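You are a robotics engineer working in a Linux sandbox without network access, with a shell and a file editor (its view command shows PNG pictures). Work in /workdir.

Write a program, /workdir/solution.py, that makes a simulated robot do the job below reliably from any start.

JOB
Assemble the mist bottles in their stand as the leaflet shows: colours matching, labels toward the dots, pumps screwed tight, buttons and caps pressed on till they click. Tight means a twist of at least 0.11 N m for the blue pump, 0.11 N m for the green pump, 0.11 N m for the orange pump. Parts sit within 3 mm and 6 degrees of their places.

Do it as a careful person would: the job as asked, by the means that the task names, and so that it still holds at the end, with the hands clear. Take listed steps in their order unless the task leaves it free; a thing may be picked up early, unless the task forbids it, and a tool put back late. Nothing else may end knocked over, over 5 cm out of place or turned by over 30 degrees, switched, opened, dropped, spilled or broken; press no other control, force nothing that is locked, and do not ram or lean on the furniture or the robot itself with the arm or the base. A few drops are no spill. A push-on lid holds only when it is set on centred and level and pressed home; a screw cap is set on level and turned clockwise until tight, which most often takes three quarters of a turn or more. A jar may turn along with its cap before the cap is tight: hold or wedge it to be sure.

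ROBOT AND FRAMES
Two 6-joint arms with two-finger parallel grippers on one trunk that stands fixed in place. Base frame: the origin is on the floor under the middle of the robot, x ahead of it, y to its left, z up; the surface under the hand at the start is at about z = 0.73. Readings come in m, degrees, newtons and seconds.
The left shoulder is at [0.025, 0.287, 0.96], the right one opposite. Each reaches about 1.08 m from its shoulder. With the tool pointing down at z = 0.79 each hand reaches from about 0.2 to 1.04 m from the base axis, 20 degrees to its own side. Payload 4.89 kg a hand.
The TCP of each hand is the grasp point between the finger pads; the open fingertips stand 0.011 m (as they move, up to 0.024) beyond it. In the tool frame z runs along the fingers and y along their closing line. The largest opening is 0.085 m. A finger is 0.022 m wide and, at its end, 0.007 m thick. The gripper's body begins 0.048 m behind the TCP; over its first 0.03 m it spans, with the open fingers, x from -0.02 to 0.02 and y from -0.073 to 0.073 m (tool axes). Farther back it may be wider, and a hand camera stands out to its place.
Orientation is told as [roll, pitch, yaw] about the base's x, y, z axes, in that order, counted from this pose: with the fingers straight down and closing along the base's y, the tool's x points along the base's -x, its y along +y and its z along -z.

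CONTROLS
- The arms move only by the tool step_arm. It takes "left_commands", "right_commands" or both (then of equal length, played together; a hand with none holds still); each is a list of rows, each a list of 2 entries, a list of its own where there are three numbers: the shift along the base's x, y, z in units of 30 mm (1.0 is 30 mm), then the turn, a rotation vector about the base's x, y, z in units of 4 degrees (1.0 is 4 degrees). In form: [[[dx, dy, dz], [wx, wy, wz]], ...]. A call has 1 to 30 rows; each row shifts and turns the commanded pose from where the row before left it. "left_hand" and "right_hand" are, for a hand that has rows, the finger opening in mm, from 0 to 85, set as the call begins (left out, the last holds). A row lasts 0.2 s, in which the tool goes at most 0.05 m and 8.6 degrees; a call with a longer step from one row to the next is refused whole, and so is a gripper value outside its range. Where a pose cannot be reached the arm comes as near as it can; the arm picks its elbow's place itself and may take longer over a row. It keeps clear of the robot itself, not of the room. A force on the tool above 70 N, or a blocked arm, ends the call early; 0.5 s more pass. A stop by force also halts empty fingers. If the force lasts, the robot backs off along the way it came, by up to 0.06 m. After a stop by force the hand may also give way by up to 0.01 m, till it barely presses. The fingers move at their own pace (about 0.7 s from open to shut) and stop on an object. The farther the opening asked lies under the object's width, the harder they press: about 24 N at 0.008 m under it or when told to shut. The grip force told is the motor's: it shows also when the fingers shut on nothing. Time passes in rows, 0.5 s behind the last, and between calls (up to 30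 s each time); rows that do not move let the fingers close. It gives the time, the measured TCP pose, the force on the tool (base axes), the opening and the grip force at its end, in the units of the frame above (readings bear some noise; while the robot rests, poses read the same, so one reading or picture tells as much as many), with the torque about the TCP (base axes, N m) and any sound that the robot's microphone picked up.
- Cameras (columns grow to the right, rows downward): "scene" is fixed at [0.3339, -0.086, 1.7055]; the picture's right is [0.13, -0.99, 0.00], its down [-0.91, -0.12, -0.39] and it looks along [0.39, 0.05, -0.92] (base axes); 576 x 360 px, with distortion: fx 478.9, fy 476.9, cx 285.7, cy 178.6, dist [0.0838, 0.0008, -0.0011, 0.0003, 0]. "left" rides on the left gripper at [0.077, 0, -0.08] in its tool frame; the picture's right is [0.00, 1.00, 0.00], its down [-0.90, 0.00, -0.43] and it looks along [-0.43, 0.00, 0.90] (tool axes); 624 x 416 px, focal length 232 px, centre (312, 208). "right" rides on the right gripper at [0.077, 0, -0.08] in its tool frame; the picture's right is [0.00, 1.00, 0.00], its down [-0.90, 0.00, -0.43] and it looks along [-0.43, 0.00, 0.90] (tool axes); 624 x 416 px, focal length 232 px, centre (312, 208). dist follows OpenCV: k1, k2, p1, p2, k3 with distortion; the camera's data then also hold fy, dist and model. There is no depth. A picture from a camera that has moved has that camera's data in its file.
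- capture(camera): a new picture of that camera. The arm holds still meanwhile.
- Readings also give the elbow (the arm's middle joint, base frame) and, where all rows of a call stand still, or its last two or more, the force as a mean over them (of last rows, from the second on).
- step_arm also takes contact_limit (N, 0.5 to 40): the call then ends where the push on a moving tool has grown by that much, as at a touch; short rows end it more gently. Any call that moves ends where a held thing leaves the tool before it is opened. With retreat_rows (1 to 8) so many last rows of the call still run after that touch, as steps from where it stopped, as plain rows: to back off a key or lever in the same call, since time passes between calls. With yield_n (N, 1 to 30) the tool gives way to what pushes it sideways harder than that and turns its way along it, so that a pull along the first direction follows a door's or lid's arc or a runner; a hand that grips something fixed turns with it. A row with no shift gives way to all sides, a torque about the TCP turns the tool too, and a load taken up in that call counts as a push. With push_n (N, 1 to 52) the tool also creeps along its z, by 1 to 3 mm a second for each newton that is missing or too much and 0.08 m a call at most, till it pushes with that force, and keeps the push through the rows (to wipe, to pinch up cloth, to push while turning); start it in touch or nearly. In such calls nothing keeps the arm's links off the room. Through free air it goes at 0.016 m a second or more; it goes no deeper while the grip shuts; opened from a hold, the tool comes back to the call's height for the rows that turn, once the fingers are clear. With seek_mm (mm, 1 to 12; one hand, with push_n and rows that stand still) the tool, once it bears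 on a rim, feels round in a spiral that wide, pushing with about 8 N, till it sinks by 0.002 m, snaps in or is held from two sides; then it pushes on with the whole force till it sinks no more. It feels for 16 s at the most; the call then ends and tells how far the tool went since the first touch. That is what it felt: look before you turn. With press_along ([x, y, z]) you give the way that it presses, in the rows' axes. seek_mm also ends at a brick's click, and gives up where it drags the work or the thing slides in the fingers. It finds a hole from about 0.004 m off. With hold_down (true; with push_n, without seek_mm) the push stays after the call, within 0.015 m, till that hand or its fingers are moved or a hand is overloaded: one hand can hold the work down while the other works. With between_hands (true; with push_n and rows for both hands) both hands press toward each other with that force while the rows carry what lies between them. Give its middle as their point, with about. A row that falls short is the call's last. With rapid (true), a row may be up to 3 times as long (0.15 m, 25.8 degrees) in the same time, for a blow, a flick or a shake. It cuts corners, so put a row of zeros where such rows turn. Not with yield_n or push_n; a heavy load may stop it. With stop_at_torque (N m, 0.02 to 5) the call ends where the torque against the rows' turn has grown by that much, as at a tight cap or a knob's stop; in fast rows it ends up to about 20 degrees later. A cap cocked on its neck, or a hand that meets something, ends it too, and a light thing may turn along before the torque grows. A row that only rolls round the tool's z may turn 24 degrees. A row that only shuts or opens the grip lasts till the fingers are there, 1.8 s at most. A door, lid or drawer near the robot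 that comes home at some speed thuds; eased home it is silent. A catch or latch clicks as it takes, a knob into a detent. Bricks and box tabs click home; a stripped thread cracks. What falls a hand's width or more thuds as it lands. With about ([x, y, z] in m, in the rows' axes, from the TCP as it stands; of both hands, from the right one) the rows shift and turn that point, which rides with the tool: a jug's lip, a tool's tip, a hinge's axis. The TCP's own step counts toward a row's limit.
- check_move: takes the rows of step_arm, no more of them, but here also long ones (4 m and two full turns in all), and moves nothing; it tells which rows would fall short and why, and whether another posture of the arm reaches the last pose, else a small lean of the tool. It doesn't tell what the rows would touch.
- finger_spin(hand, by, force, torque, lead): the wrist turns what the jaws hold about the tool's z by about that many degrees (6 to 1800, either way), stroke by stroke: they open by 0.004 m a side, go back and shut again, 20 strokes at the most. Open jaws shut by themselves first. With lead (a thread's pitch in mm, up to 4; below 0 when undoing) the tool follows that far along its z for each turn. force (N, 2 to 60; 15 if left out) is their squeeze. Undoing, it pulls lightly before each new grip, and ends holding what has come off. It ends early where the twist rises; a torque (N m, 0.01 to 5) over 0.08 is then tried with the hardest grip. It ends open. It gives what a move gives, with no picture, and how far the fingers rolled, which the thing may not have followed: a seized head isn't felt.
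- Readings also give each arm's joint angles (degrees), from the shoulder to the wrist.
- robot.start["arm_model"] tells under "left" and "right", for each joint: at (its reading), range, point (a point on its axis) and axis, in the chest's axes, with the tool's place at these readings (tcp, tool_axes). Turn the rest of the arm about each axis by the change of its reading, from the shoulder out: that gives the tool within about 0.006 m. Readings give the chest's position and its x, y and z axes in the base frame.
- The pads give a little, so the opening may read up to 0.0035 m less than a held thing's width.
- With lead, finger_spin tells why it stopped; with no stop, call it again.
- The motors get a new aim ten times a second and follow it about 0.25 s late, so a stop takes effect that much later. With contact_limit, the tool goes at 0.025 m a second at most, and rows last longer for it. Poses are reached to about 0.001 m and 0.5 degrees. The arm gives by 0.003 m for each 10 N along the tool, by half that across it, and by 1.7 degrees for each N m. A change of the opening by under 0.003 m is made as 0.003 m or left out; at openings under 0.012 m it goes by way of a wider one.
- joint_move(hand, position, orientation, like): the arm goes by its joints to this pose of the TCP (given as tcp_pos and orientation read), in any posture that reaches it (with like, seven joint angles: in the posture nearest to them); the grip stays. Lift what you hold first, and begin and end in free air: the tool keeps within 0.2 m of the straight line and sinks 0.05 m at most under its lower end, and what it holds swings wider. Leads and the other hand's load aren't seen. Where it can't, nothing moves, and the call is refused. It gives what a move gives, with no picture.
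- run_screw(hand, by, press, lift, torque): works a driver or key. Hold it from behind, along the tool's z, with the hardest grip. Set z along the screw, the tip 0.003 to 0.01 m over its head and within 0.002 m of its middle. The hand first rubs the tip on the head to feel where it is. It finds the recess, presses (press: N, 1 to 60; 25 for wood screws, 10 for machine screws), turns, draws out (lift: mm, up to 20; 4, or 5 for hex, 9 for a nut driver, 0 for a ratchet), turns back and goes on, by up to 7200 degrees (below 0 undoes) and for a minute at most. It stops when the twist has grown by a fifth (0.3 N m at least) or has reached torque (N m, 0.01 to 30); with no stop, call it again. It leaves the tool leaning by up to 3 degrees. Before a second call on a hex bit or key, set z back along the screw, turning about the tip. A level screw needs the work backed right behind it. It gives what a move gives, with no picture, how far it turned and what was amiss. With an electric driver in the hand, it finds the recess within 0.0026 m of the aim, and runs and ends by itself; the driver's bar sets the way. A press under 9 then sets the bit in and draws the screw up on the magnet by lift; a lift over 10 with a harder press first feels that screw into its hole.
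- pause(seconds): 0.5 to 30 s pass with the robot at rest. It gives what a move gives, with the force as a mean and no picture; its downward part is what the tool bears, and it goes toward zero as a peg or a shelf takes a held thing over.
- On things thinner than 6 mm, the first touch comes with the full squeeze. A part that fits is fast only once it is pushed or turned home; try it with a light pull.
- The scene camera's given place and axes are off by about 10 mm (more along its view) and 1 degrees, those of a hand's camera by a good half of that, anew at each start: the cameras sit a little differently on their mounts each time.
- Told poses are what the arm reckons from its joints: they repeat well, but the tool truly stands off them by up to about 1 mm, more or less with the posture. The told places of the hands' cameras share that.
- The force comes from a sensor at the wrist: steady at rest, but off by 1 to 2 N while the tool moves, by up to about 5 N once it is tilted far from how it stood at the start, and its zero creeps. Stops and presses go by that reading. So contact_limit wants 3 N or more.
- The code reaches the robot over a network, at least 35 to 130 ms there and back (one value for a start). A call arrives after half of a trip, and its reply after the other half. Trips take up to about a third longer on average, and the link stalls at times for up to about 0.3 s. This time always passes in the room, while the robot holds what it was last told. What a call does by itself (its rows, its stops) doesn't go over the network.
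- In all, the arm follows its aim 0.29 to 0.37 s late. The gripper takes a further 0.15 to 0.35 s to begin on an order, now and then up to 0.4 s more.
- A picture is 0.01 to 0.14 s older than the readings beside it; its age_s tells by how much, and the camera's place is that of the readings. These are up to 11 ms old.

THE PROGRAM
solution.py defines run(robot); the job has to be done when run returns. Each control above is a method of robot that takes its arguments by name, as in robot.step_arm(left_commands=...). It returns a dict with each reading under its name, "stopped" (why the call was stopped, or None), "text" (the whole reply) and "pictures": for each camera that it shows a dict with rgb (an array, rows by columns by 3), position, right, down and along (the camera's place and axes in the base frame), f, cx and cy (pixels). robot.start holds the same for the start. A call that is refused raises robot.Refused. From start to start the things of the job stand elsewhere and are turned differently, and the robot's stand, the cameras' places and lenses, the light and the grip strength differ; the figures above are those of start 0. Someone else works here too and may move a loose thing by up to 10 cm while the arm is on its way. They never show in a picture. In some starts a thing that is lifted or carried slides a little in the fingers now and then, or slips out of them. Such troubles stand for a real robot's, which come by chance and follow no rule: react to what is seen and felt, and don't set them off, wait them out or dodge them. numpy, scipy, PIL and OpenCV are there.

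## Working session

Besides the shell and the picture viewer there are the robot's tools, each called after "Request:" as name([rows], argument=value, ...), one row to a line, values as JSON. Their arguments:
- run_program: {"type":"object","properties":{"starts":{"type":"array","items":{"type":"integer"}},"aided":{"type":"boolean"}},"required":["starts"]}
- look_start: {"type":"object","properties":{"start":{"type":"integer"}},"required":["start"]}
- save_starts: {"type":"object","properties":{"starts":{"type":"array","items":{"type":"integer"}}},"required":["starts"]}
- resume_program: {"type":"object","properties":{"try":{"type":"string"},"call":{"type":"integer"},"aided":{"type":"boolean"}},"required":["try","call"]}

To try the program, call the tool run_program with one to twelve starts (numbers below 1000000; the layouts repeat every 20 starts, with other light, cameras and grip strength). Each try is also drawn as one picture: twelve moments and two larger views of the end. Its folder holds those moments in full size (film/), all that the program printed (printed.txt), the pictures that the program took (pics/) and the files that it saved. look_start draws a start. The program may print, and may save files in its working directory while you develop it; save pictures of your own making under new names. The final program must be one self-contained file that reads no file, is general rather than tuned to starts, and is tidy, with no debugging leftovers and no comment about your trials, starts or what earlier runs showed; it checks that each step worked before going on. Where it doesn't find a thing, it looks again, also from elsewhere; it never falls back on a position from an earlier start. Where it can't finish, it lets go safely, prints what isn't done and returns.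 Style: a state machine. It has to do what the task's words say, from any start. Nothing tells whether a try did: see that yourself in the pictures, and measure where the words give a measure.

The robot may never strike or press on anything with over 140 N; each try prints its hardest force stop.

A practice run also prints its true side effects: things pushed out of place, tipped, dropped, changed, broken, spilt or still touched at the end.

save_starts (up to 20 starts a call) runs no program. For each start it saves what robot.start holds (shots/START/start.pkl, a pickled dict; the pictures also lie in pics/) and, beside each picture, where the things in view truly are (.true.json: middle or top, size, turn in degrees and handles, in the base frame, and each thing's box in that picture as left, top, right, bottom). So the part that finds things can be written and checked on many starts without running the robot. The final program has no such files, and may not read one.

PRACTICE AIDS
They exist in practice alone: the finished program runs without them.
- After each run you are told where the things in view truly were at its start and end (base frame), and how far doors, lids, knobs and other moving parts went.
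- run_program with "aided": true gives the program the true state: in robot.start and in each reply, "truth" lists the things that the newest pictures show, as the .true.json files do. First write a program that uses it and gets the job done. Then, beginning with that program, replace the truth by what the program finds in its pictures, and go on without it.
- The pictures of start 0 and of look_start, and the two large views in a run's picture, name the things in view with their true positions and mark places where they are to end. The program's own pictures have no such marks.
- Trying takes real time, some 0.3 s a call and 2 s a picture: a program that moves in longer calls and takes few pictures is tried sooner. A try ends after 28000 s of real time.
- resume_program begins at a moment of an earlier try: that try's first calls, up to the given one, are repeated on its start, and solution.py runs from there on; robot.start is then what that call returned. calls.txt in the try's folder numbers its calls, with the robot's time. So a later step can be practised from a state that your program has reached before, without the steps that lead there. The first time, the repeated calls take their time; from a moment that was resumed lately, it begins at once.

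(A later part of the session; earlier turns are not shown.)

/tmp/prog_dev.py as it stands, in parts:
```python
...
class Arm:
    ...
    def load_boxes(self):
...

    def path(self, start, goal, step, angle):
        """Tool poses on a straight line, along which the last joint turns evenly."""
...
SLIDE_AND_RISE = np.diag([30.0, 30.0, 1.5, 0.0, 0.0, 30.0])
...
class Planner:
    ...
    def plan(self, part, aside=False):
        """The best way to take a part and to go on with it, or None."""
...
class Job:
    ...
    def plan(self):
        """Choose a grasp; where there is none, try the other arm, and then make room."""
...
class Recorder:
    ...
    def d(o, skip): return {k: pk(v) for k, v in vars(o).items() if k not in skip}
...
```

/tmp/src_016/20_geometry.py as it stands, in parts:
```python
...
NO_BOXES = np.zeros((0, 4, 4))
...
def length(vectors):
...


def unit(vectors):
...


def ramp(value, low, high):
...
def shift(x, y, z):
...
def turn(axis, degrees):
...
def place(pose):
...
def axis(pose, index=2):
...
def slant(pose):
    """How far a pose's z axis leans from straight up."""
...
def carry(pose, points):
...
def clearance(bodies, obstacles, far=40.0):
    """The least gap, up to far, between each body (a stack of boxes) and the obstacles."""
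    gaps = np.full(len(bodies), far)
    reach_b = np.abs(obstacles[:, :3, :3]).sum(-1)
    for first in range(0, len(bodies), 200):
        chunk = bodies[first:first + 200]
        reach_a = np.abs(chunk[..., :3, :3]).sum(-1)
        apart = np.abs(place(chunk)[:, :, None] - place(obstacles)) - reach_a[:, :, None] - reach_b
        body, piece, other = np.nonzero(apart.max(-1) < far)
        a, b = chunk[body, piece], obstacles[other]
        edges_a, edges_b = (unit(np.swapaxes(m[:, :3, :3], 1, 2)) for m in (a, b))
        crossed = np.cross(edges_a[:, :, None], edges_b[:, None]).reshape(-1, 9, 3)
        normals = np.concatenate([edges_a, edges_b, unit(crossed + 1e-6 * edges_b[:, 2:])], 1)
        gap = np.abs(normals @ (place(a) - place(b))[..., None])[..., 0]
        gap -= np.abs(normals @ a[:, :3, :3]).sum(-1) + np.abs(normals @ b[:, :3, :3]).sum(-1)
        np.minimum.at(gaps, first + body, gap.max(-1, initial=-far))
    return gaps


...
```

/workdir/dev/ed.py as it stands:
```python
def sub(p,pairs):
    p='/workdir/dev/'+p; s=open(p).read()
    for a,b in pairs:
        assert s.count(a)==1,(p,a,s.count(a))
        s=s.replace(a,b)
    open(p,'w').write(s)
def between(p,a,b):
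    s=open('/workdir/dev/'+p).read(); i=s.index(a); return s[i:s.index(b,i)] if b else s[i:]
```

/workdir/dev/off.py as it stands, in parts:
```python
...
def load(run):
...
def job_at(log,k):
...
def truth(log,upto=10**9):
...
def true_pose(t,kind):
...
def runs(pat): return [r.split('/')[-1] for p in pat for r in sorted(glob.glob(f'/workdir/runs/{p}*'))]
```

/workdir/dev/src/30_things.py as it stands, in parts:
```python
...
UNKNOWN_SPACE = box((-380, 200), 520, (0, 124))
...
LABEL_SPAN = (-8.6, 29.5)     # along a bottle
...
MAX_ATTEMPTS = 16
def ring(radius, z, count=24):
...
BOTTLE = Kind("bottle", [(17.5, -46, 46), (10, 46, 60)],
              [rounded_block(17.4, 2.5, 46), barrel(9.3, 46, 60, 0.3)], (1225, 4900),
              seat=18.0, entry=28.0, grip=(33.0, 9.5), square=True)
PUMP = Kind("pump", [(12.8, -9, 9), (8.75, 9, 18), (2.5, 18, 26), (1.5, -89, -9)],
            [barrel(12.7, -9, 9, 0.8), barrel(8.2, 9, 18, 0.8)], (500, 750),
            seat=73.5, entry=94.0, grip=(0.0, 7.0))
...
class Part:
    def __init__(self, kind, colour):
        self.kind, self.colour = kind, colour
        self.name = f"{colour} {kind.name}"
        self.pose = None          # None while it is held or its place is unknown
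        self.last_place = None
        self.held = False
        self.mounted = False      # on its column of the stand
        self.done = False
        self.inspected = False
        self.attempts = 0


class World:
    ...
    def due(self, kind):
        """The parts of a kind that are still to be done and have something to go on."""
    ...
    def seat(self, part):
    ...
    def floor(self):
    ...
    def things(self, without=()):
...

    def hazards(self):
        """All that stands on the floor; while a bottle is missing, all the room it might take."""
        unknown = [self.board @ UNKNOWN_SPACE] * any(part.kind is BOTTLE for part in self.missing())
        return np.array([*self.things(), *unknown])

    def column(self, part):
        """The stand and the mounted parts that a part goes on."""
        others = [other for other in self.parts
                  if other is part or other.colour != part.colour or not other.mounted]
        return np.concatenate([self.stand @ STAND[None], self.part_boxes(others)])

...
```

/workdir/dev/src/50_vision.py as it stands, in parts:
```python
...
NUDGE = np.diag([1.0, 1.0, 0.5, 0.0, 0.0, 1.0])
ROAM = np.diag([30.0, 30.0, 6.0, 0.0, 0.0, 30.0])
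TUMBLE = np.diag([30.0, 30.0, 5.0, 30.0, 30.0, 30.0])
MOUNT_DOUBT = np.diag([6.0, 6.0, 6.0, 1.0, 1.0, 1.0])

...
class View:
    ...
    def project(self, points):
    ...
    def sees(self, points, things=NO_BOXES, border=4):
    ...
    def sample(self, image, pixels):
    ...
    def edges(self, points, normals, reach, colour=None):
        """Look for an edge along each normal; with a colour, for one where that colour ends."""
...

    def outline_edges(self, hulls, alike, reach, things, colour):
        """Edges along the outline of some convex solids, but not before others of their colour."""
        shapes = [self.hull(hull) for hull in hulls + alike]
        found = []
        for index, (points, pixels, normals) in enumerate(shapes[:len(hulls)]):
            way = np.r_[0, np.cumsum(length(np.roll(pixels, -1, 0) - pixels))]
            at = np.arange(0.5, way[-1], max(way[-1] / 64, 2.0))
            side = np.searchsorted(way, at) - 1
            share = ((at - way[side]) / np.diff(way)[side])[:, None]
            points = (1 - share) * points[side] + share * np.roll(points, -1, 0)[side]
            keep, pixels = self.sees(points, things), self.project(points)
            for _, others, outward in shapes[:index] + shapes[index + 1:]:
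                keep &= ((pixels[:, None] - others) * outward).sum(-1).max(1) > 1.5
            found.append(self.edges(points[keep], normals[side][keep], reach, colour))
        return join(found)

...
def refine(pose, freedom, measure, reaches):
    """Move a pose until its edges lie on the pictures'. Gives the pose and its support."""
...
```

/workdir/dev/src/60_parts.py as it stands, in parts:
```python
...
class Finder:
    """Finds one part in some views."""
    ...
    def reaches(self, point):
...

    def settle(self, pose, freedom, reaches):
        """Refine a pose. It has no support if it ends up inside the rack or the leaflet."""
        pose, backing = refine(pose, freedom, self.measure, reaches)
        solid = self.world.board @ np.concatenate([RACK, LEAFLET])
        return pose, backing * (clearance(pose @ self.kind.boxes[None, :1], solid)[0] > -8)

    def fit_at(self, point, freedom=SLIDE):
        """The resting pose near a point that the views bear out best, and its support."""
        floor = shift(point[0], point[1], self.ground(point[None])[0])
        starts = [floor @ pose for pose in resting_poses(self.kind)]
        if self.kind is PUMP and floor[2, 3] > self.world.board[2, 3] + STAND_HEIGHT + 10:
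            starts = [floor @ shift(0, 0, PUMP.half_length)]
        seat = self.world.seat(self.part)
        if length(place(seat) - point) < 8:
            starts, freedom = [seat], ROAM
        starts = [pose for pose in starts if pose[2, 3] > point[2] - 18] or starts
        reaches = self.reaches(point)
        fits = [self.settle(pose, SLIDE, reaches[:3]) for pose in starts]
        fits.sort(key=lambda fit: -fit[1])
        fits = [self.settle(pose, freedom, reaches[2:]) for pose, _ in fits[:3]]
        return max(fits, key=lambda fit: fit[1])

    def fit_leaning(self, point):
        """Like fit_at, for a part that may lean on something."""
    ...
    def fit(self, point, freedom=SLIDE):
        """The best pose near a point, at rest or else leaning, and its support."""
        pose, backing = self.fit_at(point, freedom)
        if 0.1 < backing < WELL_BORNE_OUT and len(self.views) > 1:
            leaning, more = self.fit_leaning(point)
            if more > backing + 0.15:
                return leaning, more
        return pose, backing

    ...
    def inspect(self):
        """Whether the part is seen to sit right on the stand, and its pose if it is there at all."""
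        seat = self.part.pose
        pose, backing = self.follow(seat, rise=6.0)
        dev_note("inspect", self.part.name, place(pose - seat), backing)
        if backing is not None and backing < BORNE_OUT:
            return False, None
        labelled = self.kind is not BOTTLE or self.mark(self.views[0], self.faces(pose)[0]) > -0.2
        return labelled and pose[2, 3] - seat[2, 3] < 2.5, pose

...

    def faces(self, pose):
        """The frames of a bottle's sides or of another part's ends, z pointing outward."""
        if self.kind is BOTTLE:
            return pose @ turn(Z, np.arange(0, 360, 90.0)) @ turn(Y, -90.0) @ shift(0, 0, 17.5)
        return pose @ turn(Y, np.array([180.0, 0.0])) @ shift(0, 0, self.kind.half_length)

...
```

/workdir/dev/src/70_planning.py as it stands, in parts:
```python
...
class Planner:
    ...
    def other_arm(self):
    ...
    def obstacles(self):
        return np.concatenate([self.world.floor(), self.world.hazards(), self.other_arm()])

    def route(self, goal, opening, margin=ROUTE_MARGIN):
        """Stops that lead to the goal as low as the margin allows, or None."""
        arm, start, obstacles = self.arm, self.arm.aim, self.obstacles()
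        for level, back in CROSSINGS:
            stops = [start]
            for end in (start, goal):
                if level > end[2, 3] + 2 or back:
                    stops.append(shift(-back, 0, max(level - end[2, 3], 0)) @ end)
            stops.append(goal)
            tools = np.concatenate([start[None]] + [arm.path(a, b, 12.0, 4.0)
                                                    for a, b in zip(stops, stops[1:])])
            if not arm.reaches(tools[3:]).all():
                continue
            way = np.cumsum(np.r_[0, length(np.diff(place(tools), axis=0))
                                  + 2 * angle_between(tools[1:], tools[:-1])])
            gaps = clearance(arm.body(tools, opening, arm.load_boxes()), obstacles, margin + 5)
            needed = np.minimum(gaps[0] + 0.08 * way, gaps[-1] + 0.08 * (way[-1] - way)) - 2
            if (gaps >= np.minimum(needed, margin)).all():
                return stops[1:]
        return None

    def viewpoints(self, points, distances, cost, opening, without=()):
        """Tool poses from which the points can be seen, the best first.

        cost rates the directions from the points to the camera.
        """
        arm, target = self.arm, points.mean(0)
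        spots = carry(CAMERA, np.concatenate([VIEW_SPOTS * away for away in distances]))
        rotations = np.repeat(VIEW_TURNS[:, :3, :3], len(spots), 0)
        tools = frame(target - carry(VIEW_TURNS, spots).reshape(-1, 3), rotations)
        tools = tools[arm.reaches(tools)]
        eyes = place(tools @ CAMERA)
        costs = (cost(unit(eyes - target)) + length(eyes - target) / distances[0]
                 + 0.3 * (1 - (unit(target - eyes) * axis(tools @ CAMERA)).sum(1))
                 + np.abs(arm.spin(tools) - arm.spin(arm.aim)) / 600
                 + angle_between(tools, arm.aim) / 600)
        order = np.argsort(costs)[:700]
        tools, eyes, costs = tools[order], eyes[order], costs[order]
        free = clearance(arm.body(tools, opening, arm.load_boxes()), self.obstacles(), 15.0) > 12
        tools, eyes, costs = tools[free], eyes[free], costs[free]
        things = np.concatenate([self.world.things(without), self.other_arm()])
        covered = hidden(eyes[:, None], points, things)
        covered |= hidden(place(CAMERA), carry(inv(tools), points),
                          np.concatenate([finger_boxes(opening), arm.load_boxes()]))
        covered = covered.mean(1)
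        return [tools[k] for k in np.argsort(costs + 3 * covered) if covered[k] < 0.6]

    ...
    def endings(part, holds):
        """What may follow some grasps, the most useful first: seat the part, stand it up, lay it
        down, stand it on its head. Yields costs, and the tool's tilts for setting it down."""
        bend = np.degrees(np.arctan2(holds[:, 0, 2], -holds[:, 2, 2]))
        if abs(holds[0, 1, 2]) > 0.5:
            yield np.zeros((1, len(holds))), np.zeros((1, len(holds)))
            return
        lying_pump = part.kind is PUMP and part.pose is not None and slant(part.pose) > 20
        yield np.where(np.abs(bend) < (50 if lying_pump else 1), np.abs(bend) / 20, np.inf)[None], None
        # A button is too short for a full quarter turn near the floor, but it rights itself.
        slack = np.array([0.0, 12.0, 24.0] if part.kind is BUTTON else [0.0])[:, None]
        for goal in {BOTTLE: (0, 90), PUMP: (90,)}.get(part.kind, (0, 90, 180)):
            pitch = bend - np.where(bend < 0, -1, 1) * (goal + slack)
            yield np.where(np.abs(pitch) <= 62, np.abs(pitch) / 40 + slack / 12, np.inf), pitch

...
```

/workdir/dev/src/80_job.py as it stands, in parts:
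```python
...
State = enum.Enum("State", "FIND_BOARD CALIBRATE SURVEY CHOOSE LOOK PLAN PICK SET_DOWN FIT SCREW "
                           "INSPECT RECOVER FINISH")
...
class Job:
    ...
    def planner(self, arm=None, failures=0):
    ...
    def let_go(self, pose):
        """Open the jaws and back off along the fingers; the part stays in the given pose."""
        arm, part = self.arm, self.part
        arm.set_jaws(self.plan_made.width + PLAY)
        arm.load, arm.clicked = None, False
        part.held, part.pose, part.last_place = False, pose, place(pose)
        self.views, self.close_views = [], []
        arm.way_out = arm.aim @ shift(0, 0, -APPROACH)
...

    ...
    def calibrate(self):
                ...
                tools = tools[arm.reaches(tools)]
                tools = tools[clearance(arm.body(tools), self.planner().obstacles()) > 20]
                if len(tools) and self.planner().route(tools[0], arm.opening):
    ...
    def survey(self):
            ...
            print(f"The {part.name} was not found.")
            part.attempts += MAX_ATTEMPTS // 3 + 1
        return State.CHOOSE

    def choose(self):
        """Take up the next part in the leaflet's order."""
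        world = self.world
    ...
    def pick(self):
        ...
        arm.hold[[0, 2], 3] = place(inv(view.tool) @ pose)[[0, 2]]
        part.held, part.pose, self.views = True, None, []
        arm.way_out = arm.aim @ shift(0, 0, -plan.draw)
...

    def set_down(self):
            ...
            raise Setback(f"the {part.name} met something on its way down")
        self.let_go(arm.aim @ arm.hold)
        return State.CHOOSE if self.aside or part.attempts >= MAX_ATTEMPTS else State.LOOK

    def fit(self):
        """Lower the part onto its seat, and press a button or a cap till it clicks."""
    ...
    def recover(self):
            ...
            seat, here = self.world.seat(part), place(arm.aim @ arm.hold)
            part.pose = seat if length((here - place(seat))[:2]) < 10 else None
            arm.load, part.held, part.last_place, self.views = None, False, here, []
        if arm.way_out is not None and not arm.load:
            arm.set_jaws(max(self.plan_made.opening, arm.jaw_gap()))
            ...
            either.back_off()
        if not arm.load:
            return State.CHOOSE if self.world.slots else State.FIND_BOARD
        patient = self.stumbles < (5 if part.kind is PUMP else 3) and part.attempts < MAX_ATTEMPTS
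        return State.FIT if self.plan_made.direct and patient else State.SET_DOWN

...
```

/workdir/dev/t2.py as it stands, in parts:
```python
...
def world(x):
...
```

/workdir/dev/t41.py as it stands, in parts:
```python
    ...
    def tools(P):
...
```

View /workdir/runs/017_start24/film.png

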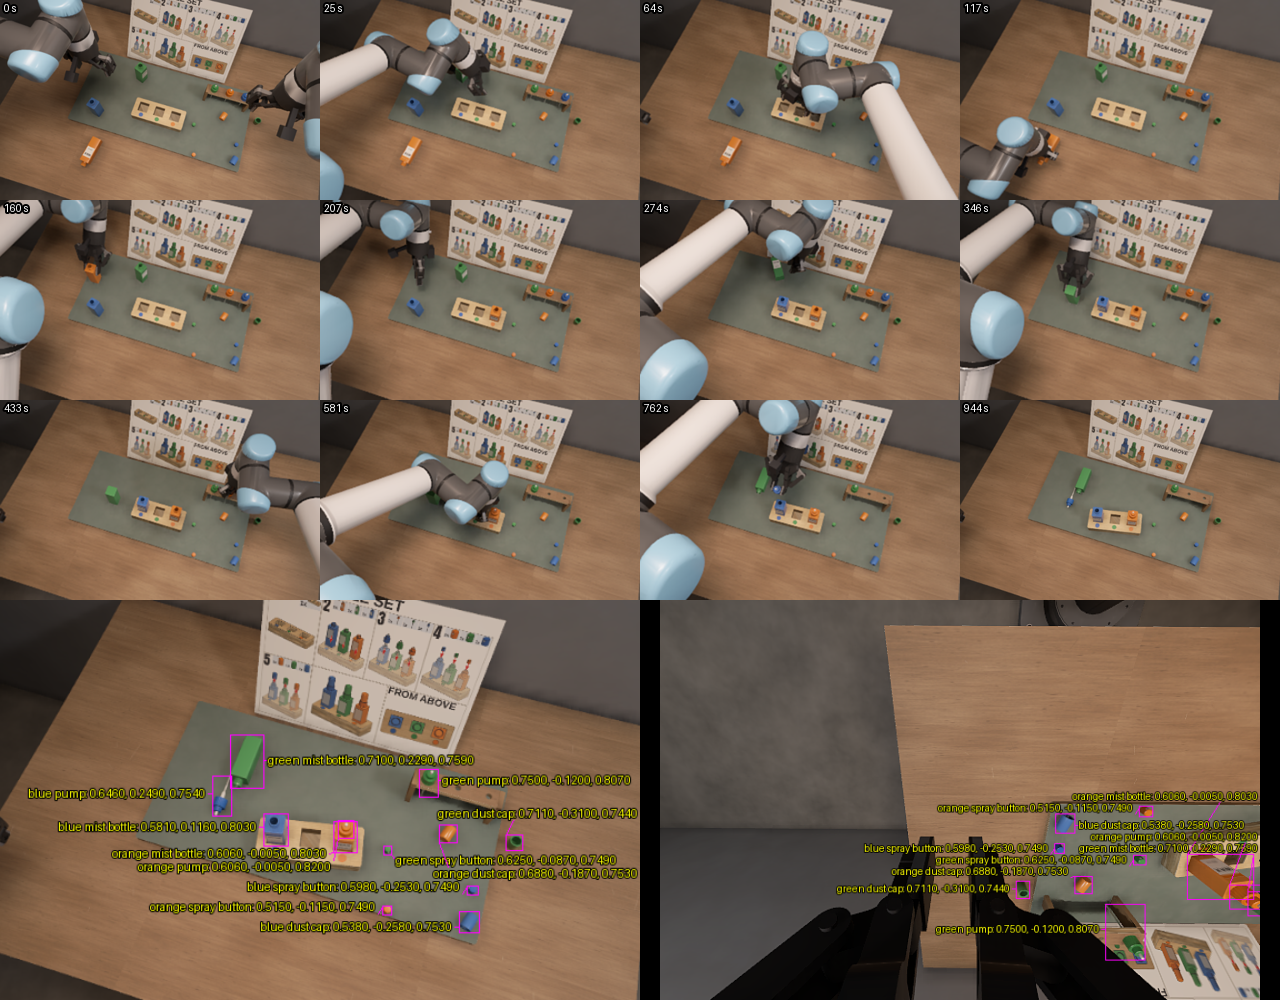

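```bash
cd /workdir/dev; sed -n '/DROPPING blue pump/,/^\[346\]/p' ../runs/017_start24/notes.txt | grep -v "^\[.*CHOOSE" | cut -c1-170 | head -80; python pc.py 017_start24 326 331 "blue pump" "blue bottle"| cut -c1-170; grep -h -A3 "DROPPING.*pump" ../runs/017*/notes.txt | grep DROPP; for s in 26 31; do sed -n '/DROPPING orange pump/,$p' ../runs/017_start$s/notes.txt | grep -E "look|TRUE|lowered|SET_DOWN|FIT" | cut -c1-150; done
```

```text
    [241] DROPPING blue pump [666.35  -0.91 969.76]
    [242] call step_arm thud None
    [243] SETBACK the right arm was stopped: stopped: the held thing left the tool
[243] t=552 real=1025 cpu=96 RECOVER blue pump right
[244] t=553 real=1026 cpu=96 LOOK blue pump right
[247] t=561 real=1035 cpu=98 LOOK blue pump left
    [249] look [609.89  64.52 788.66] 90.0 0.77 inf
[249] t=564 real=1038 cpu=99 LOOK blue pump left
    [251] look [608.68  65.3  790.14] 90.0 0.63 inf
[251] t=569 real=1045 cpu=100 PLAN blue pump left
[251] t=569 real=1048 cpu=102 PICK blue pump left
    [254] before [ 0.6  -0.26  0.  ] 2.05 0.65
[259] t=584 real=1063 cpu=102 SET_DOWN blue pump left
    [260] load 0.62 0.67 [0.48 0.   0.55]
    [261] call step_arm None stopped in row 16 (left hand): the force on the tool passed its limit at 80 N (the readings are from after the stop); the commanded pose is n
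    [261] SETBACK the left arm was stopped: stopped in row 16 (left hand): the force on the tool passed its limit at 80 N (the readings are from after the stop); the comm
[261] t=588 real=1070 cpu=103 RECOVER blue pump left
[262] t=589 real=1071 cpu=103 SET_DOWN blue pump left
    [263] load 0.49 0.73 [ 2.44  0.   -4.33]
    [263] slid [ 3.37  0.04 -5.51] 0.26
    [265] load 0.62 0.7 [-0.7   0.    1.37]
    [268] set down 5.02
[270] t=605 real=1109 cpu=106 LOOK blue pump left
    [272] look [611.61  58.46 787.73] 90.0 0.51 inf
[272] t=609 real=1114 cpu=106 LOOK blue pump left
    [274] look [612.55  56.55 784.72] 87.22 0.78 inf
[274] t=615 real=1127 cpu=110 PLAN blue pump left
[274] t=615 real=1129 cpu=112 PICK blue pump left
    [276] before [-0.35 -0.26  0.  ] 2.6 0.66
[281] t=632 real=1151 cpu=112 SET_DOWN blue pump left
    [282] load 0.71 0.71 [ 0.17  0.   -0.23]
    [283] call step_arm thud None
    [284] load 0.35 0.52 [ 0.26  0.   -2.96]
    [287] set down 3.88
[289] t=646 real=1173 cpu=114 LOOK blue pump left
    [291] look [612.05 233.65 755.8 ] 90.0 0.6 inf
[291] t=649 real=1177 cpu=115 LOOK blue pump left
    [293] look [612.66 233.49 756.45] 112.03 0.76 inf
[293] t=654 real=1186 cpu=119 PLAN blue pump left
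[293] t=654 real=1188 cpu=121 PICK blue pump left
    [295] before [ 0.53 -0.15  0.  ] 1.19 0.81
[300] t=671 real=1203 cpu=121 SET_DOWN blue pump left
    [301] load 0.6 0.6 [ 0.43  0.   -0.28]
    [303] load 0.68 0.68 [ 0.06 -0.   -0.01]
    [306] set down 2.75
[308] t=682 real=1223 cpu=122 LOOK blue pump left
    [310] look [603.66 230.21 756.03] 90.0 0.62 inf
[310] t=684 real=1228 cpu=123 LOOK blue pump left
    [312] look [605.79 230.13 754.49] 90.0 0.51 inf
[312] t=690 real=1234 cpu=124 PLAN blue pump left
[312] t=690 real=1235 cpu=125 PICK blue pump left
    [314] before [ 2.32 -0.45  0.  ] 0.45 0.4
[319] t=703 real=1248 cpu=125 FIT blue pump left
    [321] load 0.67 0.69 [-0.57  0.    0.31]
    [321] stand [-0.01  0.15 -0.01] 0.1
    [323] located [-7.62  2.99  0.09] -0.2 0.85
    [325] load 0.64 0.64 [-0.78  0.    0.51]
    [326] TRUE aim error [12. -4.] z err 3.24 tilt 18 yaw -137.0 -90.0 stand err [-0.31  0.71 -0.24]
    [329] lowered 12.27 [ 0.8 -0.1  0.9] False
    [330] sought None
    [331] lowered 10.87 [0.  0.7 2.5] False
    [331] SETBACK the blue pump does not go in
[331] t=748 real=1321 cpu=127 RECOVER blue pump left
[333] t=751 real=1326 cpu=127 FIT blue pump left
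    [335] load 0.64 0.66 [-1.06 -0.    0.85]
    [335] stand [-0.47 -0.16  0.07] 0.17
    [337] located [-4.83  0.58 -0.16] 2.02 0.84
    [339] load 0.64 0.66 [-1.15  0.    0.9 ]
    [340] TRUE aim error [12. -3.] z err 3.4 tilt 18 yaw -135.0 -88.0 stand err [-0.14  0.29 -0.4 ]
    [343] lowered 12.34 [0.7 0.1 0.9] False
    [344] sought None
    [345] lowered 11.14 [0.1 1.1 2.6] False
    [345] SETBACK the blue pump does not go in
[345] t=791 real=1413 cpu=129 RECOVER blue pump left
[347] t=794 real=1417 cpu=129 FIT blue pump left
    [349] load 0.63 0.64 [-1.16  0.    0.87]
    [349] stand [-0.17 -0.13  0.03] 0.1
    [351] located [-4.95  0.57  0.19] 4.44 0.84
    [353] load 0.64 0.66 [-1.04 -0.    0.66]
    [354] TRUE aim error [11. -2.] z err 3.21 tilt 19 yaw -132.0 -85.0 stand err [-0.09  0.86 -0.21]
326 step_ar l 2 [ 0.3 -0.1 -0.6] {} -> [629.  111.  974.2] [ -0.3  37.7 -15.5] [-0.3  0.5 -0.4] 0.0255  
          blue pump [629. 111. 935.] -137.0 18
          blue bottle [617. 115. 803.] -89.0 0
327 step_ar l 22 [  0.   0. -86.] {'contact_limit': 5.0} -> [629.9 111.1 889.2] [ -0.3  37.6 -15.5] [1.2 0.2 0.3] 0.0255  
          blue pump [629. 111. 850.] -137.0 19
          blue bottle [615. 115. 804.] -90.0 3
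328 step_ar l 11 [  0.   0. -22.] {'contact_limit': 5.0} -> [630.3 111.3 879. ] [ -0.2  37.4 -15.5] [1.2 0.3 0.3] 0.0255 stopped in row 8 (left hand): the force on the to
          blue pump [630. 111. 839.] -137.0 19
          blue bottle [612. 115. 804.] -89.0 3
329 step_ar l 7 [  0.    0.  -12.4] {'contact_limit': 5.0} -> [630.2 111.4 878.9] [ -0.3  37.4 -15.5] [ 0.8 -0.1  0.9] 0.0255 stopped in row 4 (left hand): the force on t
          blue pump [630. 111. 839.] -137.0 19
          blue bottle [612. 115. 804.] -89.0 3
330 step_ar l 5 [0. 0. 0.] {'push_n': 8.0, 'press_along': [0, 0, -1], 'seek_mm': 4} -> [632.5 107.5 877.3] [  0.1  38.  -15. ] [-0.1  1.2  6. ] 0.0255  
          blue pump [632. 108. 838.] -137.0 18
          blue bottle [610. 114. 803.] -88.0 2
331 step_ar l 6 [  0.    0.  -10.7] {'contact_limit': 5.0} -> [632.4 108.5 877.5] [ -0.1  37.8 -15. ] [0.  0.7 2.5] 0.0255 stopped in row 3 (left hand): the force on the 
          blue pump [632. 108. 838.] -137.0 18
          blue bottle [610. 115. 803.] -88.0 1
    [205] DROPPING blue pump [ 702.02 -380.49  908.23]
    [119] DROPPING green pump [ 699.   -169.92  910.25]
    [151] DROPPING orange pump [ 716.23 -166.9   969.5 ]
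    [173] DROPPING blue pump [ 699.84 -280.74  869.16]
    [187] DROPPING blue pump [ 801.13 -281.93  895.71]
    [121] DROPPING green pump [ 699.28 -171.1   909.19]
    [120] DROPPING green pump [ 700.08 -219.63  908.57]
    [241] DROPPING blue pump [666.35  -0.91 969.76]
    [162] DROPPING orange pump [ 645.37 -139.46  973.73]
    [143] DROPPING orange pump [ 669.38 -184.76  958.07]
    [167] look [ 750.09 -329.97  837.55] 0.0 0.71 inf
    [169] look [ 750.22 -330.06  838.01] 0.0 0.8 inf
[177] t=431 real=813 cpu=62 FIT blue pump right
    [180] TRUE aim error [-1.  0.] z err 0.84 tilt 0 yaw -70.0 -90.0 stand err [ 0.35  0.13 -0.84]
    [182] lowered 0.0 [-0.4  0.   2.8] False
    [195] look [ 627.15 -112.35  853.75] 0.0 0.69 inf
    [197] look [ 624.63 -112.46  855.75] 0.0 0.71 inf
[204] t=546 real=1021 cpu=70 FIT orange pump right
    [207] TRUE aim error [0. 0.] z err 1.73 tilt 0 yaw -133.0 -90.0 stand err [ 0.29  0.39 -0.73]
    [209] lowered 0.0 [-0.3 -0.2  1.5] False
    [154] look [ 701.29 -280.54  838.5 ] 0.0 0.72 inf
    [156] look [ 700.5  -280.65  839.14] 0.0 0.77 inf
[164] t=420 real=764 cpu=61 FIT blue pump right
    [167] TRUE aim error [0. 0.] z err -0.31 tilt 0 yaw -70.0 -90.0 stand err [ 0.46 -0.4   1.31]
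    [169] lowered 0.0 [ 0.8 -1.6  3.3] False
    [181] look [ 561.04 -140.68  754.58] 90.0 0.83 inf
    [183] look [ 560.49 -141.67  755.73] 90.0 0.67 inf
[190] t=542 real=987 cpu=73 SET_DOWN orange pump right
    [200] look [ 596.44 -183.38  754.93] 90.0 0.74 inf
    [202] look [ 596.12 -183.21  755.57] 90.0 0.7 inf
[209] t=578 real=1036 cpu=77 FIT orange pump right
    [216] TRUE aim error [1. 0.] z err 1.16 tilt 1 yaw 103.0 -90.0 stand err [ 0.88 -0.69  0.84]
    [219] lowered 8.47 [-0.4 -2.4  1.8] False
    [221] lowered 1.67 [-1.  -2.1  0.8] False
```

```bash
cd /workdir/dev; cat > /tmp/e3.py <<'E'
import sys; sys.path.insert(0,'/workdir/dev')
from ed import *
sub('src/20_geometry.py',[("gap.max(-1, initial=-far)","gap.max(-1)")])
sub('src/30_things.py',[
(between('src/30_things.py',"    def hazards(self):","    def column("),
'''    def unknown_space(self):
        """While a bottle is missing, all the room that it might take."""
        lost = any(part.kind is BOTTLE and part.pose is None and not part.held
                   for part in self.parts)
        return self.board @ UNKNOWN_SPACE[None] if lost else NO_BOXES

'''),
])
sub('src/50_vision.py',[
("MOUNT_DOUBT =","PERCH = np.diag([1.0, 1.0, 6.0, 2.0, 2.0, 2.0])\nMOUNT_DOUBT ="),
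("""    def outline_edges(self""","""    def outside(self, points, solid):
        \"\"\"Whether points show clear of the outline of a convex solid.\"\"\"
        _, pixels, normals = self.hull(solid)
        return ((self.project(points)[:, None] - pixels) * normals).sum(-1).max(1) > 1.5

    def outline_edges(self"""),
(between('src/50_vision.py',"        shapes = [self.hull(hull)","            way = np.r_[0"),
"""        found = []
        for hull in hulls:
            points, pixels, normals = self.hull(hull)
"""),
(between('src/50_vision.py',"            keep, pixels = self.sees(points, things)","            found.append(self.edges("),
"""            keep = self.sees(points, things)
            for other in hulls + alike:
                if other is not hull:
                    keep &= self.outside(points, other)
"""),
])
sub('src/60_parts.py',[
(between('src/60_parts.py',"    def settle(self","    def fit_at("),
'''    def settle(self, pose, freedom, reaches):
        """Refine a pose. It has no support if it ends up inside something."""
        pose, backing = refine(pose, freedom, self.measure, reaches)
        loose = [part for part in self.world.parts if not part.mounted]
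        gap = clearance(pose @ self.kind.boxes[None, :1], self.world.things(loose))[0]
        return pose, backing * (gap > -8)

'''),
("""        seat = self.world.seat(self.part)
        if length(place(seat) - point) < 8:
            starts, freedom = [seat], ROAM
""",""),
("""        return max(fits, key=lambda fit: fit[1])

    def fit_leaning""","""        seat = self.world.seat(self.part)
        if length(place(seat) - point) < 25:
            fits += [refine(shift(0, 0, rise) @ seat, PERCH, self.measure, reaches[2:])
                     for rise in (0, 4, 8, 12)]
        return max(fits, key=lambda fit: fit[1])

    def fit_leaning"""),
("self.mark(self.views[0], self.faces(pose)[0]) > -0.2","self.label_mark(self.views[0], pose) > -0.2"),
(between('src/60_parts.py',"    def faces(self, pose):",None),
'''    def face_colours(self, view, face, spots):
        """How squarely a view shows a face, and the colours at spots on it and which are seen."""
        spots = carry(face, spots)
        return (ramp(axis(face) @ unit(view.eye - place(face)), 0.15, 0.4),
                view.sample(view.tone, view.project(spots)) ** 2 + 2, view.sees(spots, self.things))

    def label_mark(self, view, pose):
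        """How clearly a view shows a bottle's label where a pose has it (1), or none there (-1)."""
        spots = shift(*np.meshgrid(np.add.outer(LABEL_SPAN, (-4, 4)), np.arange(-10, 11)), 0)
        face = pose @ turn(Y, -90.0) @ shift(0, 0, BOTTLE.radius)
        weight, rgb, seen = self.face_colours(view, face, place(spots))
        levels = np.log(rgb.min(-1))
        steps = [(levels[:, inside] - levels[:, outside])[seen[:, inside] & seen[:, outside]]
                 for inside, outside in ((1, 0), (2, 3))]
        clear = [ramp(np.median(step), 0.12, 0.42) if len(step) > 10 else 0.5 for step in steps]
        return weight * (2 * np.mean(clear) - 1)

    def hole_mark(self, view, pose):
        """The same for the hole of a button or a cap."""
        spots = np.stack([ring(self.kind.bore - less, 0) for less in np.arange(0, 2.1, 0.25)], 1)
        face = pose @ turn(Y, 180.0) @ shift(0, 0, self.kind.half_length)
        weight, rgb, seen = self.face_colours(view, face, spots)
        levels = np.log(rgb.sum(-1))[seen.all(1)]
        steps = np.abs(levels[:, 4:] - levels[:, :-4]).max(1)
        clear = ramp(np.percentile(steps, 60), 0.12, 0.32) if len(steps) > 12 else 0.5
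        return weight * (2 * clear - 1)

    def neck_mark(self, view, pose):
        """The same for the narrow end of a bottle or a pump."""
        body, neck = (carry(pose, hull) for hull in self.kind.hulls)
        spots = (neck + neck.mean(0)) / 2
        clear = view.outside(spots, body) & view.sees(spots, self.things)
        likeness = view.sample(view.likeness(self.part.colour), view.project(spots))
        return np.mean(clear * (2 * likeness - 1))

    def orient(self, pose):
        """Turn a pose so that the label, the hole or the neck is where the views show it.

        Gives the pose, how sure that is, and the directions from which a look would tell more.
        """
        flips = turn(Y, np.array([0.0, 180.0]))
        if self.kind.bore:
            mark, facings = self.hole_mark, -axis(pose @ flips)
        elif slant(pose) > 20:
            mark, facings = self.neck_mark, axis(pose @ turn(Y, np.array([60.0, 120.0])))
            facings = unit(np.cross(Z, facings) * np.sign(facings @ axis(pose))[:, None] + Z)
        elif self.kind is BOTTLE:
            flips = turn(Z, np.arange(0, 360, 90.0))
            mark, facings = self.label_mark, -axis(pose @ flips, 0)
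        else:
            return pose, np.inf, np.zeros((0, 3))
        marks = np.zeros((len(self.views), len(flips)))
        for row, view in zip(marks, self.views):
            apparent = refine(pose, NUDGE, Finder(self.world, self.part, [view]).measure, (3, 2))[0]
            row[:] = [mark(view, apparent @ flip) for flip in flips]
        best, second = np.argsort(-marks.sum(0))[:2]
        unseen = (np.abs(marks).sum(0) < 0.5) & (facings[:, 2] > -0.5)
        return pose @ flips[best], (marks[:, best] - marks[:, second]).sum(), facings[unseen]


'''),
("""            mark, facings = self.neck_mark, axis(pose @ turn(Y, np.array([60.0, 120.0])))
            facings = unit(np.cross(Z, facings) * np.sign(facings @ axis(pose))[:, None] + Z)
""","""            mark, facings = self.neck_mark, np.cross(Z, axis(pose @ flips))
"""),
])
sub('src/70_planning.py',[
("""        return np.concatenate([self.world.floor(), self.world.hazards(), self.other_arm()])
""","""        return np.concatenate([self.world.floor(), self.world.things(), self.other_arm()])

    def is_free(self, tools, opening, margin):
        bodies = self.arm.body(tools, opening, self.arm.load_boxes())
        return clearance(bodies, np.r_[self.obstacles(), self.world.unknown_space()]) > margin
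"""),
("""        arm, start, obstacles = self.arm, self.arm.aim, self.obstacles()
""","""        arm, start, hazards = self.arm, self.arm.aim, (self.obstacles(), self.world.unknown_space())
"""),
(between('src/70_planning.py',"            gaps = clearance(arm.body(tools, opening, arm.load_boxes()), obstacles","                return stops[1:]"),
"""            bodies = arm.body(tools, opening, arm.load_boxes())
            gaps = np.array([clearance(bodies, boxes, margin + 5) for boxes in hazards])
            # The way may begin and end closer to things, as long as it leads away from them.
            needed = np.minimum(gaps[:, :1] + 0.08 * way, gaps[:, -1:] + 0.08 * (way[-1] - way)) - 2
            if (gaps >= np.minimum(needed, margin)).all():
"""),
("""        free = clearance(arm.body(tools, opening, arm.load_boxes()), self.obstacles(), 15.0) > 12
""","""        free = self.is_free(tools, opening, 12.0)
"""),
("""        return clearance(bodies, np.r_[self.obstacles(), self.world.unknown_space()]) > margin
""","""        hazards = np.concatenate([self.obstacles(), self.world.unknown_space()])
        return clearance(bodies, hazards, margin + 1) > margin
"""),
])
sub('src/80_job.py',[
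("tools = tools[clearance(arm.body(tools), self.planner().obstacles()) > 20]","tools = tools[self.planner().is_free(tools, arm.opening, 20.0)]"),
("""            part.attempts += MAX_ATTEMPTS // 3 + 1
        return State.CHOOSE
""","""            part.attempts += MAX_ATTEMPTS // 3 + 1
            if part.last_place is not None and part in world.due(part.kind):
                part.pose = world.seat(part)      # to be looked for there, too
        return State.CHOOSE
"""),
("""            part.pose = seat if length((here - place(seat))[:2]) < 10 else None
            arm.load, part.held, part.last_place, self.views = None, False, here, []
""","""            part.pose = seat if length((here - place(seat))[:2]) < 30 else None
            arm.load, part.held, part.last_place = None, False, here
            self.views, self.close_views, dropped = [], [], True
"""),
("""        arm, part = self.arm, self.part
        if part:
""","""        arm, part, dropped = self.arm, self.part, False
        if part:
"""),
("""        if not arm.load:
            return State.CHOOSE if""","""        if dropped and part.pose is not None:
            return State.LOOK
        if not arm.load:
            return State.CHOOSE if"""),
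("patient = self.stumbles < (5 if part.kind is PUMP else 3) and part.attempts < MAX_ATTEMPTS","patient = self.stumbles < 3 and part.attempts < MAX_ATTEMPTS"),
])
E
python /tmp/e3.py; cat t30.py
```

```text
# regression of close looks: error and support
from off import *
import multiprocessing as mp
def one(run):
    log=load(run);out=[];seen=set()
    for k,s in enumerate(log[1]):
        if s[1]!='PLAN': continue
        job=job_at(log,k);p=job.part
        key=(p.name,tuple((place(p.pose)/8).round()))
        if key in seen or not job.close_views: continue
        seen.add(key)
        t=truth(log,s[2]).get(p.name)
        if not t: continue
        tp=true_pose(t,p.kind); f=Finder(job.world,p,job.close_views[:2])
        pose,b=f.fit(place(p.pose)+(2,-2,0),SLIDE_AND_RISE); pose,sure,_=f.orient(pose); pose,b=refine(pose,SLIDE_AND_RISE,f.measure,(2,))
        if p.kind is BOTTLE: e=place(pose@shift(0,0,7))-1000*np.array(t['centre'])
        else: e=place(pose)-place(tp)
        out.append((run,p.name,t['tilt'],round(slant(pose)),round(float(length(e[:2])),1),round(b,2),round(sure,1),round(abs(axis(pose)@axis(p.pose)),2),float(axis(pose)@axis(p.pose))<0))
    return out
if __name__=='__main__':
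    rows=sum(mp.Pool(2).map(one,runs(sys.argv[1:])),[])
    for c in COLOURS:
        r=[x for x in rows if x[1].startswith(c)]; print(c,len(r),'err %.2f'%np.mean([x[4] for x in r]),'support %.2f'%np.mean([x[5] for x in r]),np.sort([x[5] for x in r])[:5])
    for x in rows:
        if x[4]>2.2 or x[5]<.52 or x[6]<.8 or abs(x[2]-x[3])>10 or x[8]: print(x)
```

```bash
cd /workdir/dev; cat > /tmp/e4.py <<'E'
import sys; sys.path.insert(0,'/workdir/dev')
from ed import *
sub('src/30_things.py',[("        self.held = False\n","        self.held = False\n        self.laid = False         # set down by the robot on a flat spot\n")])
sub('src/60_parts.py',[("and len(self.views) > 1:\n            leaning","and len(self.views) > 1 and not self.part.laid:\n            leaning")])
sub('src/70_planning.py',[("""        lying_pump = part.kind is PUMP and part.pose is not None and slant(part.pose) > 20
        yield np.where(np.abs(bend) < (50 if lying_pump else 1), np.abs(bend) / 20, np.inf)[None], None
""","""        # A pump can be seated at a slant of the tool, if it is sure to have lain level.
        limit = 50 if part.kind is PUMP and part.laid else 1
        yield np.where(np.abs(bend) < limit, np.abs(bend) / 20, np.inf)[None], None
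""")])
sub('src/80_job.py',[
("""        self.let_go(arm.aim @ arm.hold)
        return State.CHOOSE if self.aside""","""        part.laid = target is not self.origin
        self.let_go(arm.aim @ arm.hold)
        return State.CHOOSE if self.aside"""),
("part.held, part.pose, self.views = True, None, []","part.held, part.laid, part.pose, self.views = True, False, None, []"),
])
E
python /tmp/e4.py; cat > t46.py <<'E'
# neck end of lying bottles and pumps
from off import *
import multiprocessing as mp
def one(run):
    log=load(run);out=[]
    for k,s in enumerate(log[1]):
        if s[1] not in('PLAN','LOOK'): continue
        pi=s[3]['job']['part'][1];d=s[3]['parts'][pi]
        if pi>5 or d['pose'] is None or slant(d['pose'])<20 or not s[3]['job']['close_views']: continue
        job=job_at(log,k);p=job.part;t=truth(log,s[2])[p.name]
        f=Finder(job.world,p,job.close_views);pose,b=f.fit(place(p.pose),SLIDE_AND_RISE)
        r=[f.orient(q) for q in (pose,pose@turn(Y,180.))]
        sg=lambda q:round(float((1000*np.array(t['centre'])-place(q))@axis(q)*(1 if p.kind is BOTTLE else -1)))
        out.append('%s [%d] %s v%d tilt%d b%.2f fit:%d -> %s'%(run,s[2],p.name,len(f.views),t['tilt'],b,sg(pose),[(sg(q[0]),round(float(q[1]),2)) for q in r]))
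    return out
if __name__=='__main__':
    for r in sum(mp.Pool(2).map(one,runs(sys.argv[1:])),[]): print(r)
E
python t46.py 017 016_start5 014_start4
```

```text
017_start13 [101] green bottle v1 tilt90 b0.83 fit:7 -> [(7, 1.0), (7, 1.0)]
017_start13 [103] green bottle v2 tilt90 b0.69 fit:7 -> [(7, 1.33), (7, 1.36)]
017_start15 [188] orange pump v3 tilt7 b0.00 fit:0 -> [(0, 0.04), (0, 0.04)]
017_start24 [33] orange bottle v1 tilt90 b0.76 fit:7 -> [(7, 1.0), (7, 0.99)]
017_start24 [35] orange bottle v2 tilt90 b0.65 fit:7 -> [(7, 1.98), (7, 2.01)]
017_start24 [53] orange bottle v1 tilt90 b0.85 fit:8 -> [(8, 0.1), (8, 0.1)]
017_start24 [55] orange bottle v2 tilt90 b0.72 fit:7 -> [(7, 1.12), (7, 1.14)]
017_start24 [129] green bottle v1 tilt90 b0.76 fit:7 -> [(7, 0.84), (7, 0.85)]
017_start24 [131] green bottle v2 tilt90 b0.60 fit:8 -> [(8, 1.83), (8, 1.79)]
017_start24 [149] green bottle v1 tilt90 b0.86 fit:6 -> [(6, 0.0), (-6, 0.0)]
017_start24 [151] green bottle v2 tilt90 b0.82 fit:-7 -> [(7, 0.25), (7, 0.24)]
017_start24 [249] blue pump v1 tilt82 b0.78 fit:30 -> [(-30, 0.1), (-30, 0.1)]
017_start24 [251] blue pump v2 tilt82 b0.62 fit:31 -> [(31, 1.51), (31, 1.53)]
017_start24 [272] blue pump v1 tilt86 b0.49 fit:34 -> [(-34, 0.14), (-34, 0.14)]
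017_start24 [274] blue pump v2 tilt86 b0.58 fit:13 -> [(13, 0.0), (-13, 0.0)]
017_start24 [291] blue pump v1 tilt111 b0.60 fit:30 -> [(30, 0.0), (-30, 0.0)]
017_start24 [293] blue pump v2 tilt111 b0.76 fit:31 -> [(31, 0.72), (31, 0.79)]
017_start24 [310] blue pump v1 tilt108 b0.63 fit:31 -> [(31, 0.0), (-31, 0.0)]
017_start24 [312] blue pump v2 tilt108 b0.51 fit:29 -> [(29, 1.11), (29, 1.1)]
017_start31 [181] orange pump v1 tilt89 b0.83 fit:31 -> [(31, 1.69), (31, 1.69)]
017_start31 [183] orange pump v2 tilt89 b0.67 fit:31 -> [(31, 1.58), (31, 1.61)]
017_start31 [200] orange pump v1 tilt90 b0.75 fit:30 -> [(-30, 0.15), (-30, 0.12)]
017_start31 [202] orange pump v2 tilt90 b0.70 fit:31 -> [(31, 1.2), (31, 1.23)]
016_start5 [69] orange bottle v1 tilt90 b0.88 fit:7 -> [(7, 0.58), (7, 0.57)]
016_start5 [71] orange bottle v2 tilt90 b0.81 fit:8 -> [(8, 0.82), (8, 0.82)]
014_start4 [33] orange bottle v1 tilt90 b0.76 fit:8 -> [(8, 0.96), (8, 0.95)]
014_start4 [35] orange bottle v2 tilt90 b0.74 fit:8 -> [(8, 2.03), (8, 2.04)]
014_start4 [53] orange bottle v1 tilt90 b0.85 fit:9 -> [(9, 0.01), (9, 0.01)]
014_start4 [55] orange bottle v2 tilt90 b0.78 fit:8 -> [(8, 1.11), (8, 1.11)]
```

```bash
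cd /workdir/dev; python - <<'E'
from ed import *
sub('src/60_parts.py',[("""        best, second = np.argsort(-marks.sum(0))[:2]
""","""        votes = marks.sum(0) + 0.2 * (np.arange(len(flips)) == 0)
        best, second = np.argsort(-votes)[:2]
""")])
E
python - <<'E'
from off import *
log=load('017_start15');k=[k for k,s in enumerate(log[1]) if s[1]=='PLAN' and s[2]==188][0]
job=job_at(log,k);p=job.part;p.pose=job.world.seat(p);print(place(true_pose(truth(log,188)[p.name],PUMP)),place(p.pose))
for n in (1,2,3):
    f=Finder(job.world,p,job.close_views[:n]);pose,b=f.fit(place(p.pose),SLIDE_AND_RISE)
    if n>1: pose,b=refine(pose,SLIDE_AND_RISE,f.measure,(2,))
    print(n,place(pose),slant(pose),b);p.pose=pose
print(job.planner().plan(p))
E
python t30.py 016_start1 016_start3 017_start2
```

```text
[ 678.79 -112.6   864.27] [ 673.96 -112.46  857.35]
1 [ 673.87 -110.44  866.04] 0.8168015404777164 0.41104712329074206
2 [ 676.8  -110.05  863.59] 8.11918038845625 0.7112874768796965
3 [ 676.88 -110.06  863.74] 8.6440579266235 0.6891869226223022
Plan(hold=array([[ 0.73,  0.69, -0.01,  0.  ],
       [ 0.69, -0.73, -0.  ,  0.  ],
       [-0.01, -0.01, -1.  , 17.24],
       [ 0.  ,  0.  ,  0.  ,  1.  ]]), width=25.6, opening=35.6, draw=94.0, direct=True)
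blue 62 err 4.72 support 0.76 [0.39 0.52 0.56 0.57 0.59]
green 57 err 0.89 support 0.76 [0.55 0.59 0.6  0.61 0.61]
orange 60 err 0.91 support 0.76 [0.56 0.6  0.64 0.64 0.64]
('016_start1', 'green cap', 90, 90, 0.4, np.float64(0.86), np.float64(0.7), np.float64(1.0), False)
('016_start10', 'green cap', 90, 90, 0.4, np.float64(0.81), np.float64(0.5), np.float64(1.0), False)
('016_start16', 'blue button', 135, 90, 0.6, np.float64(0.67), np.float64(0.9), np.float64(1.0), False)
('016_start18', 'green bottle', 0, 0, 2.6, np.float64(0.7), np.float64(1.2), np.float64(1.0), False)
('016_start18', 'blue cap', 90, 90, 1.3, np.float64(0.88), np.float64(0.6), np.float64(1.0), False)
('016_start18', 'blue cap', 90, 90, 1.5, np.float64(0.85), np.float64(0.7), np.float64(1.0), False)
('016_start19', 'green cap', 90, 90, 0.6, np.float64(0.75), np.float64(0.9), np.float64(1.0), True)
('016_start19', 'orange cap', 90, 90, 0.8, np.float64(0.82), np.float64(-0.1), np.float64(1.0), True)
('016_start3', 'orange button', 90, 90, 0.4, np.float64(0.89), np.float64(0.6), np.float64(1.0), False)
('017_start24', 'green bottle', 90, 90, 1.5, np.float64(0.82), np.float64(0.2), np.float64(1.0), True)
('017_start24', 'blue pump', 82, 90, 62.1, np.float64(0.62), np.float64(1.5), np.float64(1.0), False)
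('017_start24', 'blue pump', 86, 90, 60.2, np.float64(0.39), np.float64(1.1), np.float64(1.0), False)
('017_start24', 'blue pump', 111, 112, 58.2, np.float64(0.77), np.float64(0.8), np.float64(1.0), False)
('017_start24', 'blue pump', 108, 90, 58.8, np.float64(0.52), np.float64(1.1), np.float64(1.0), False)
```

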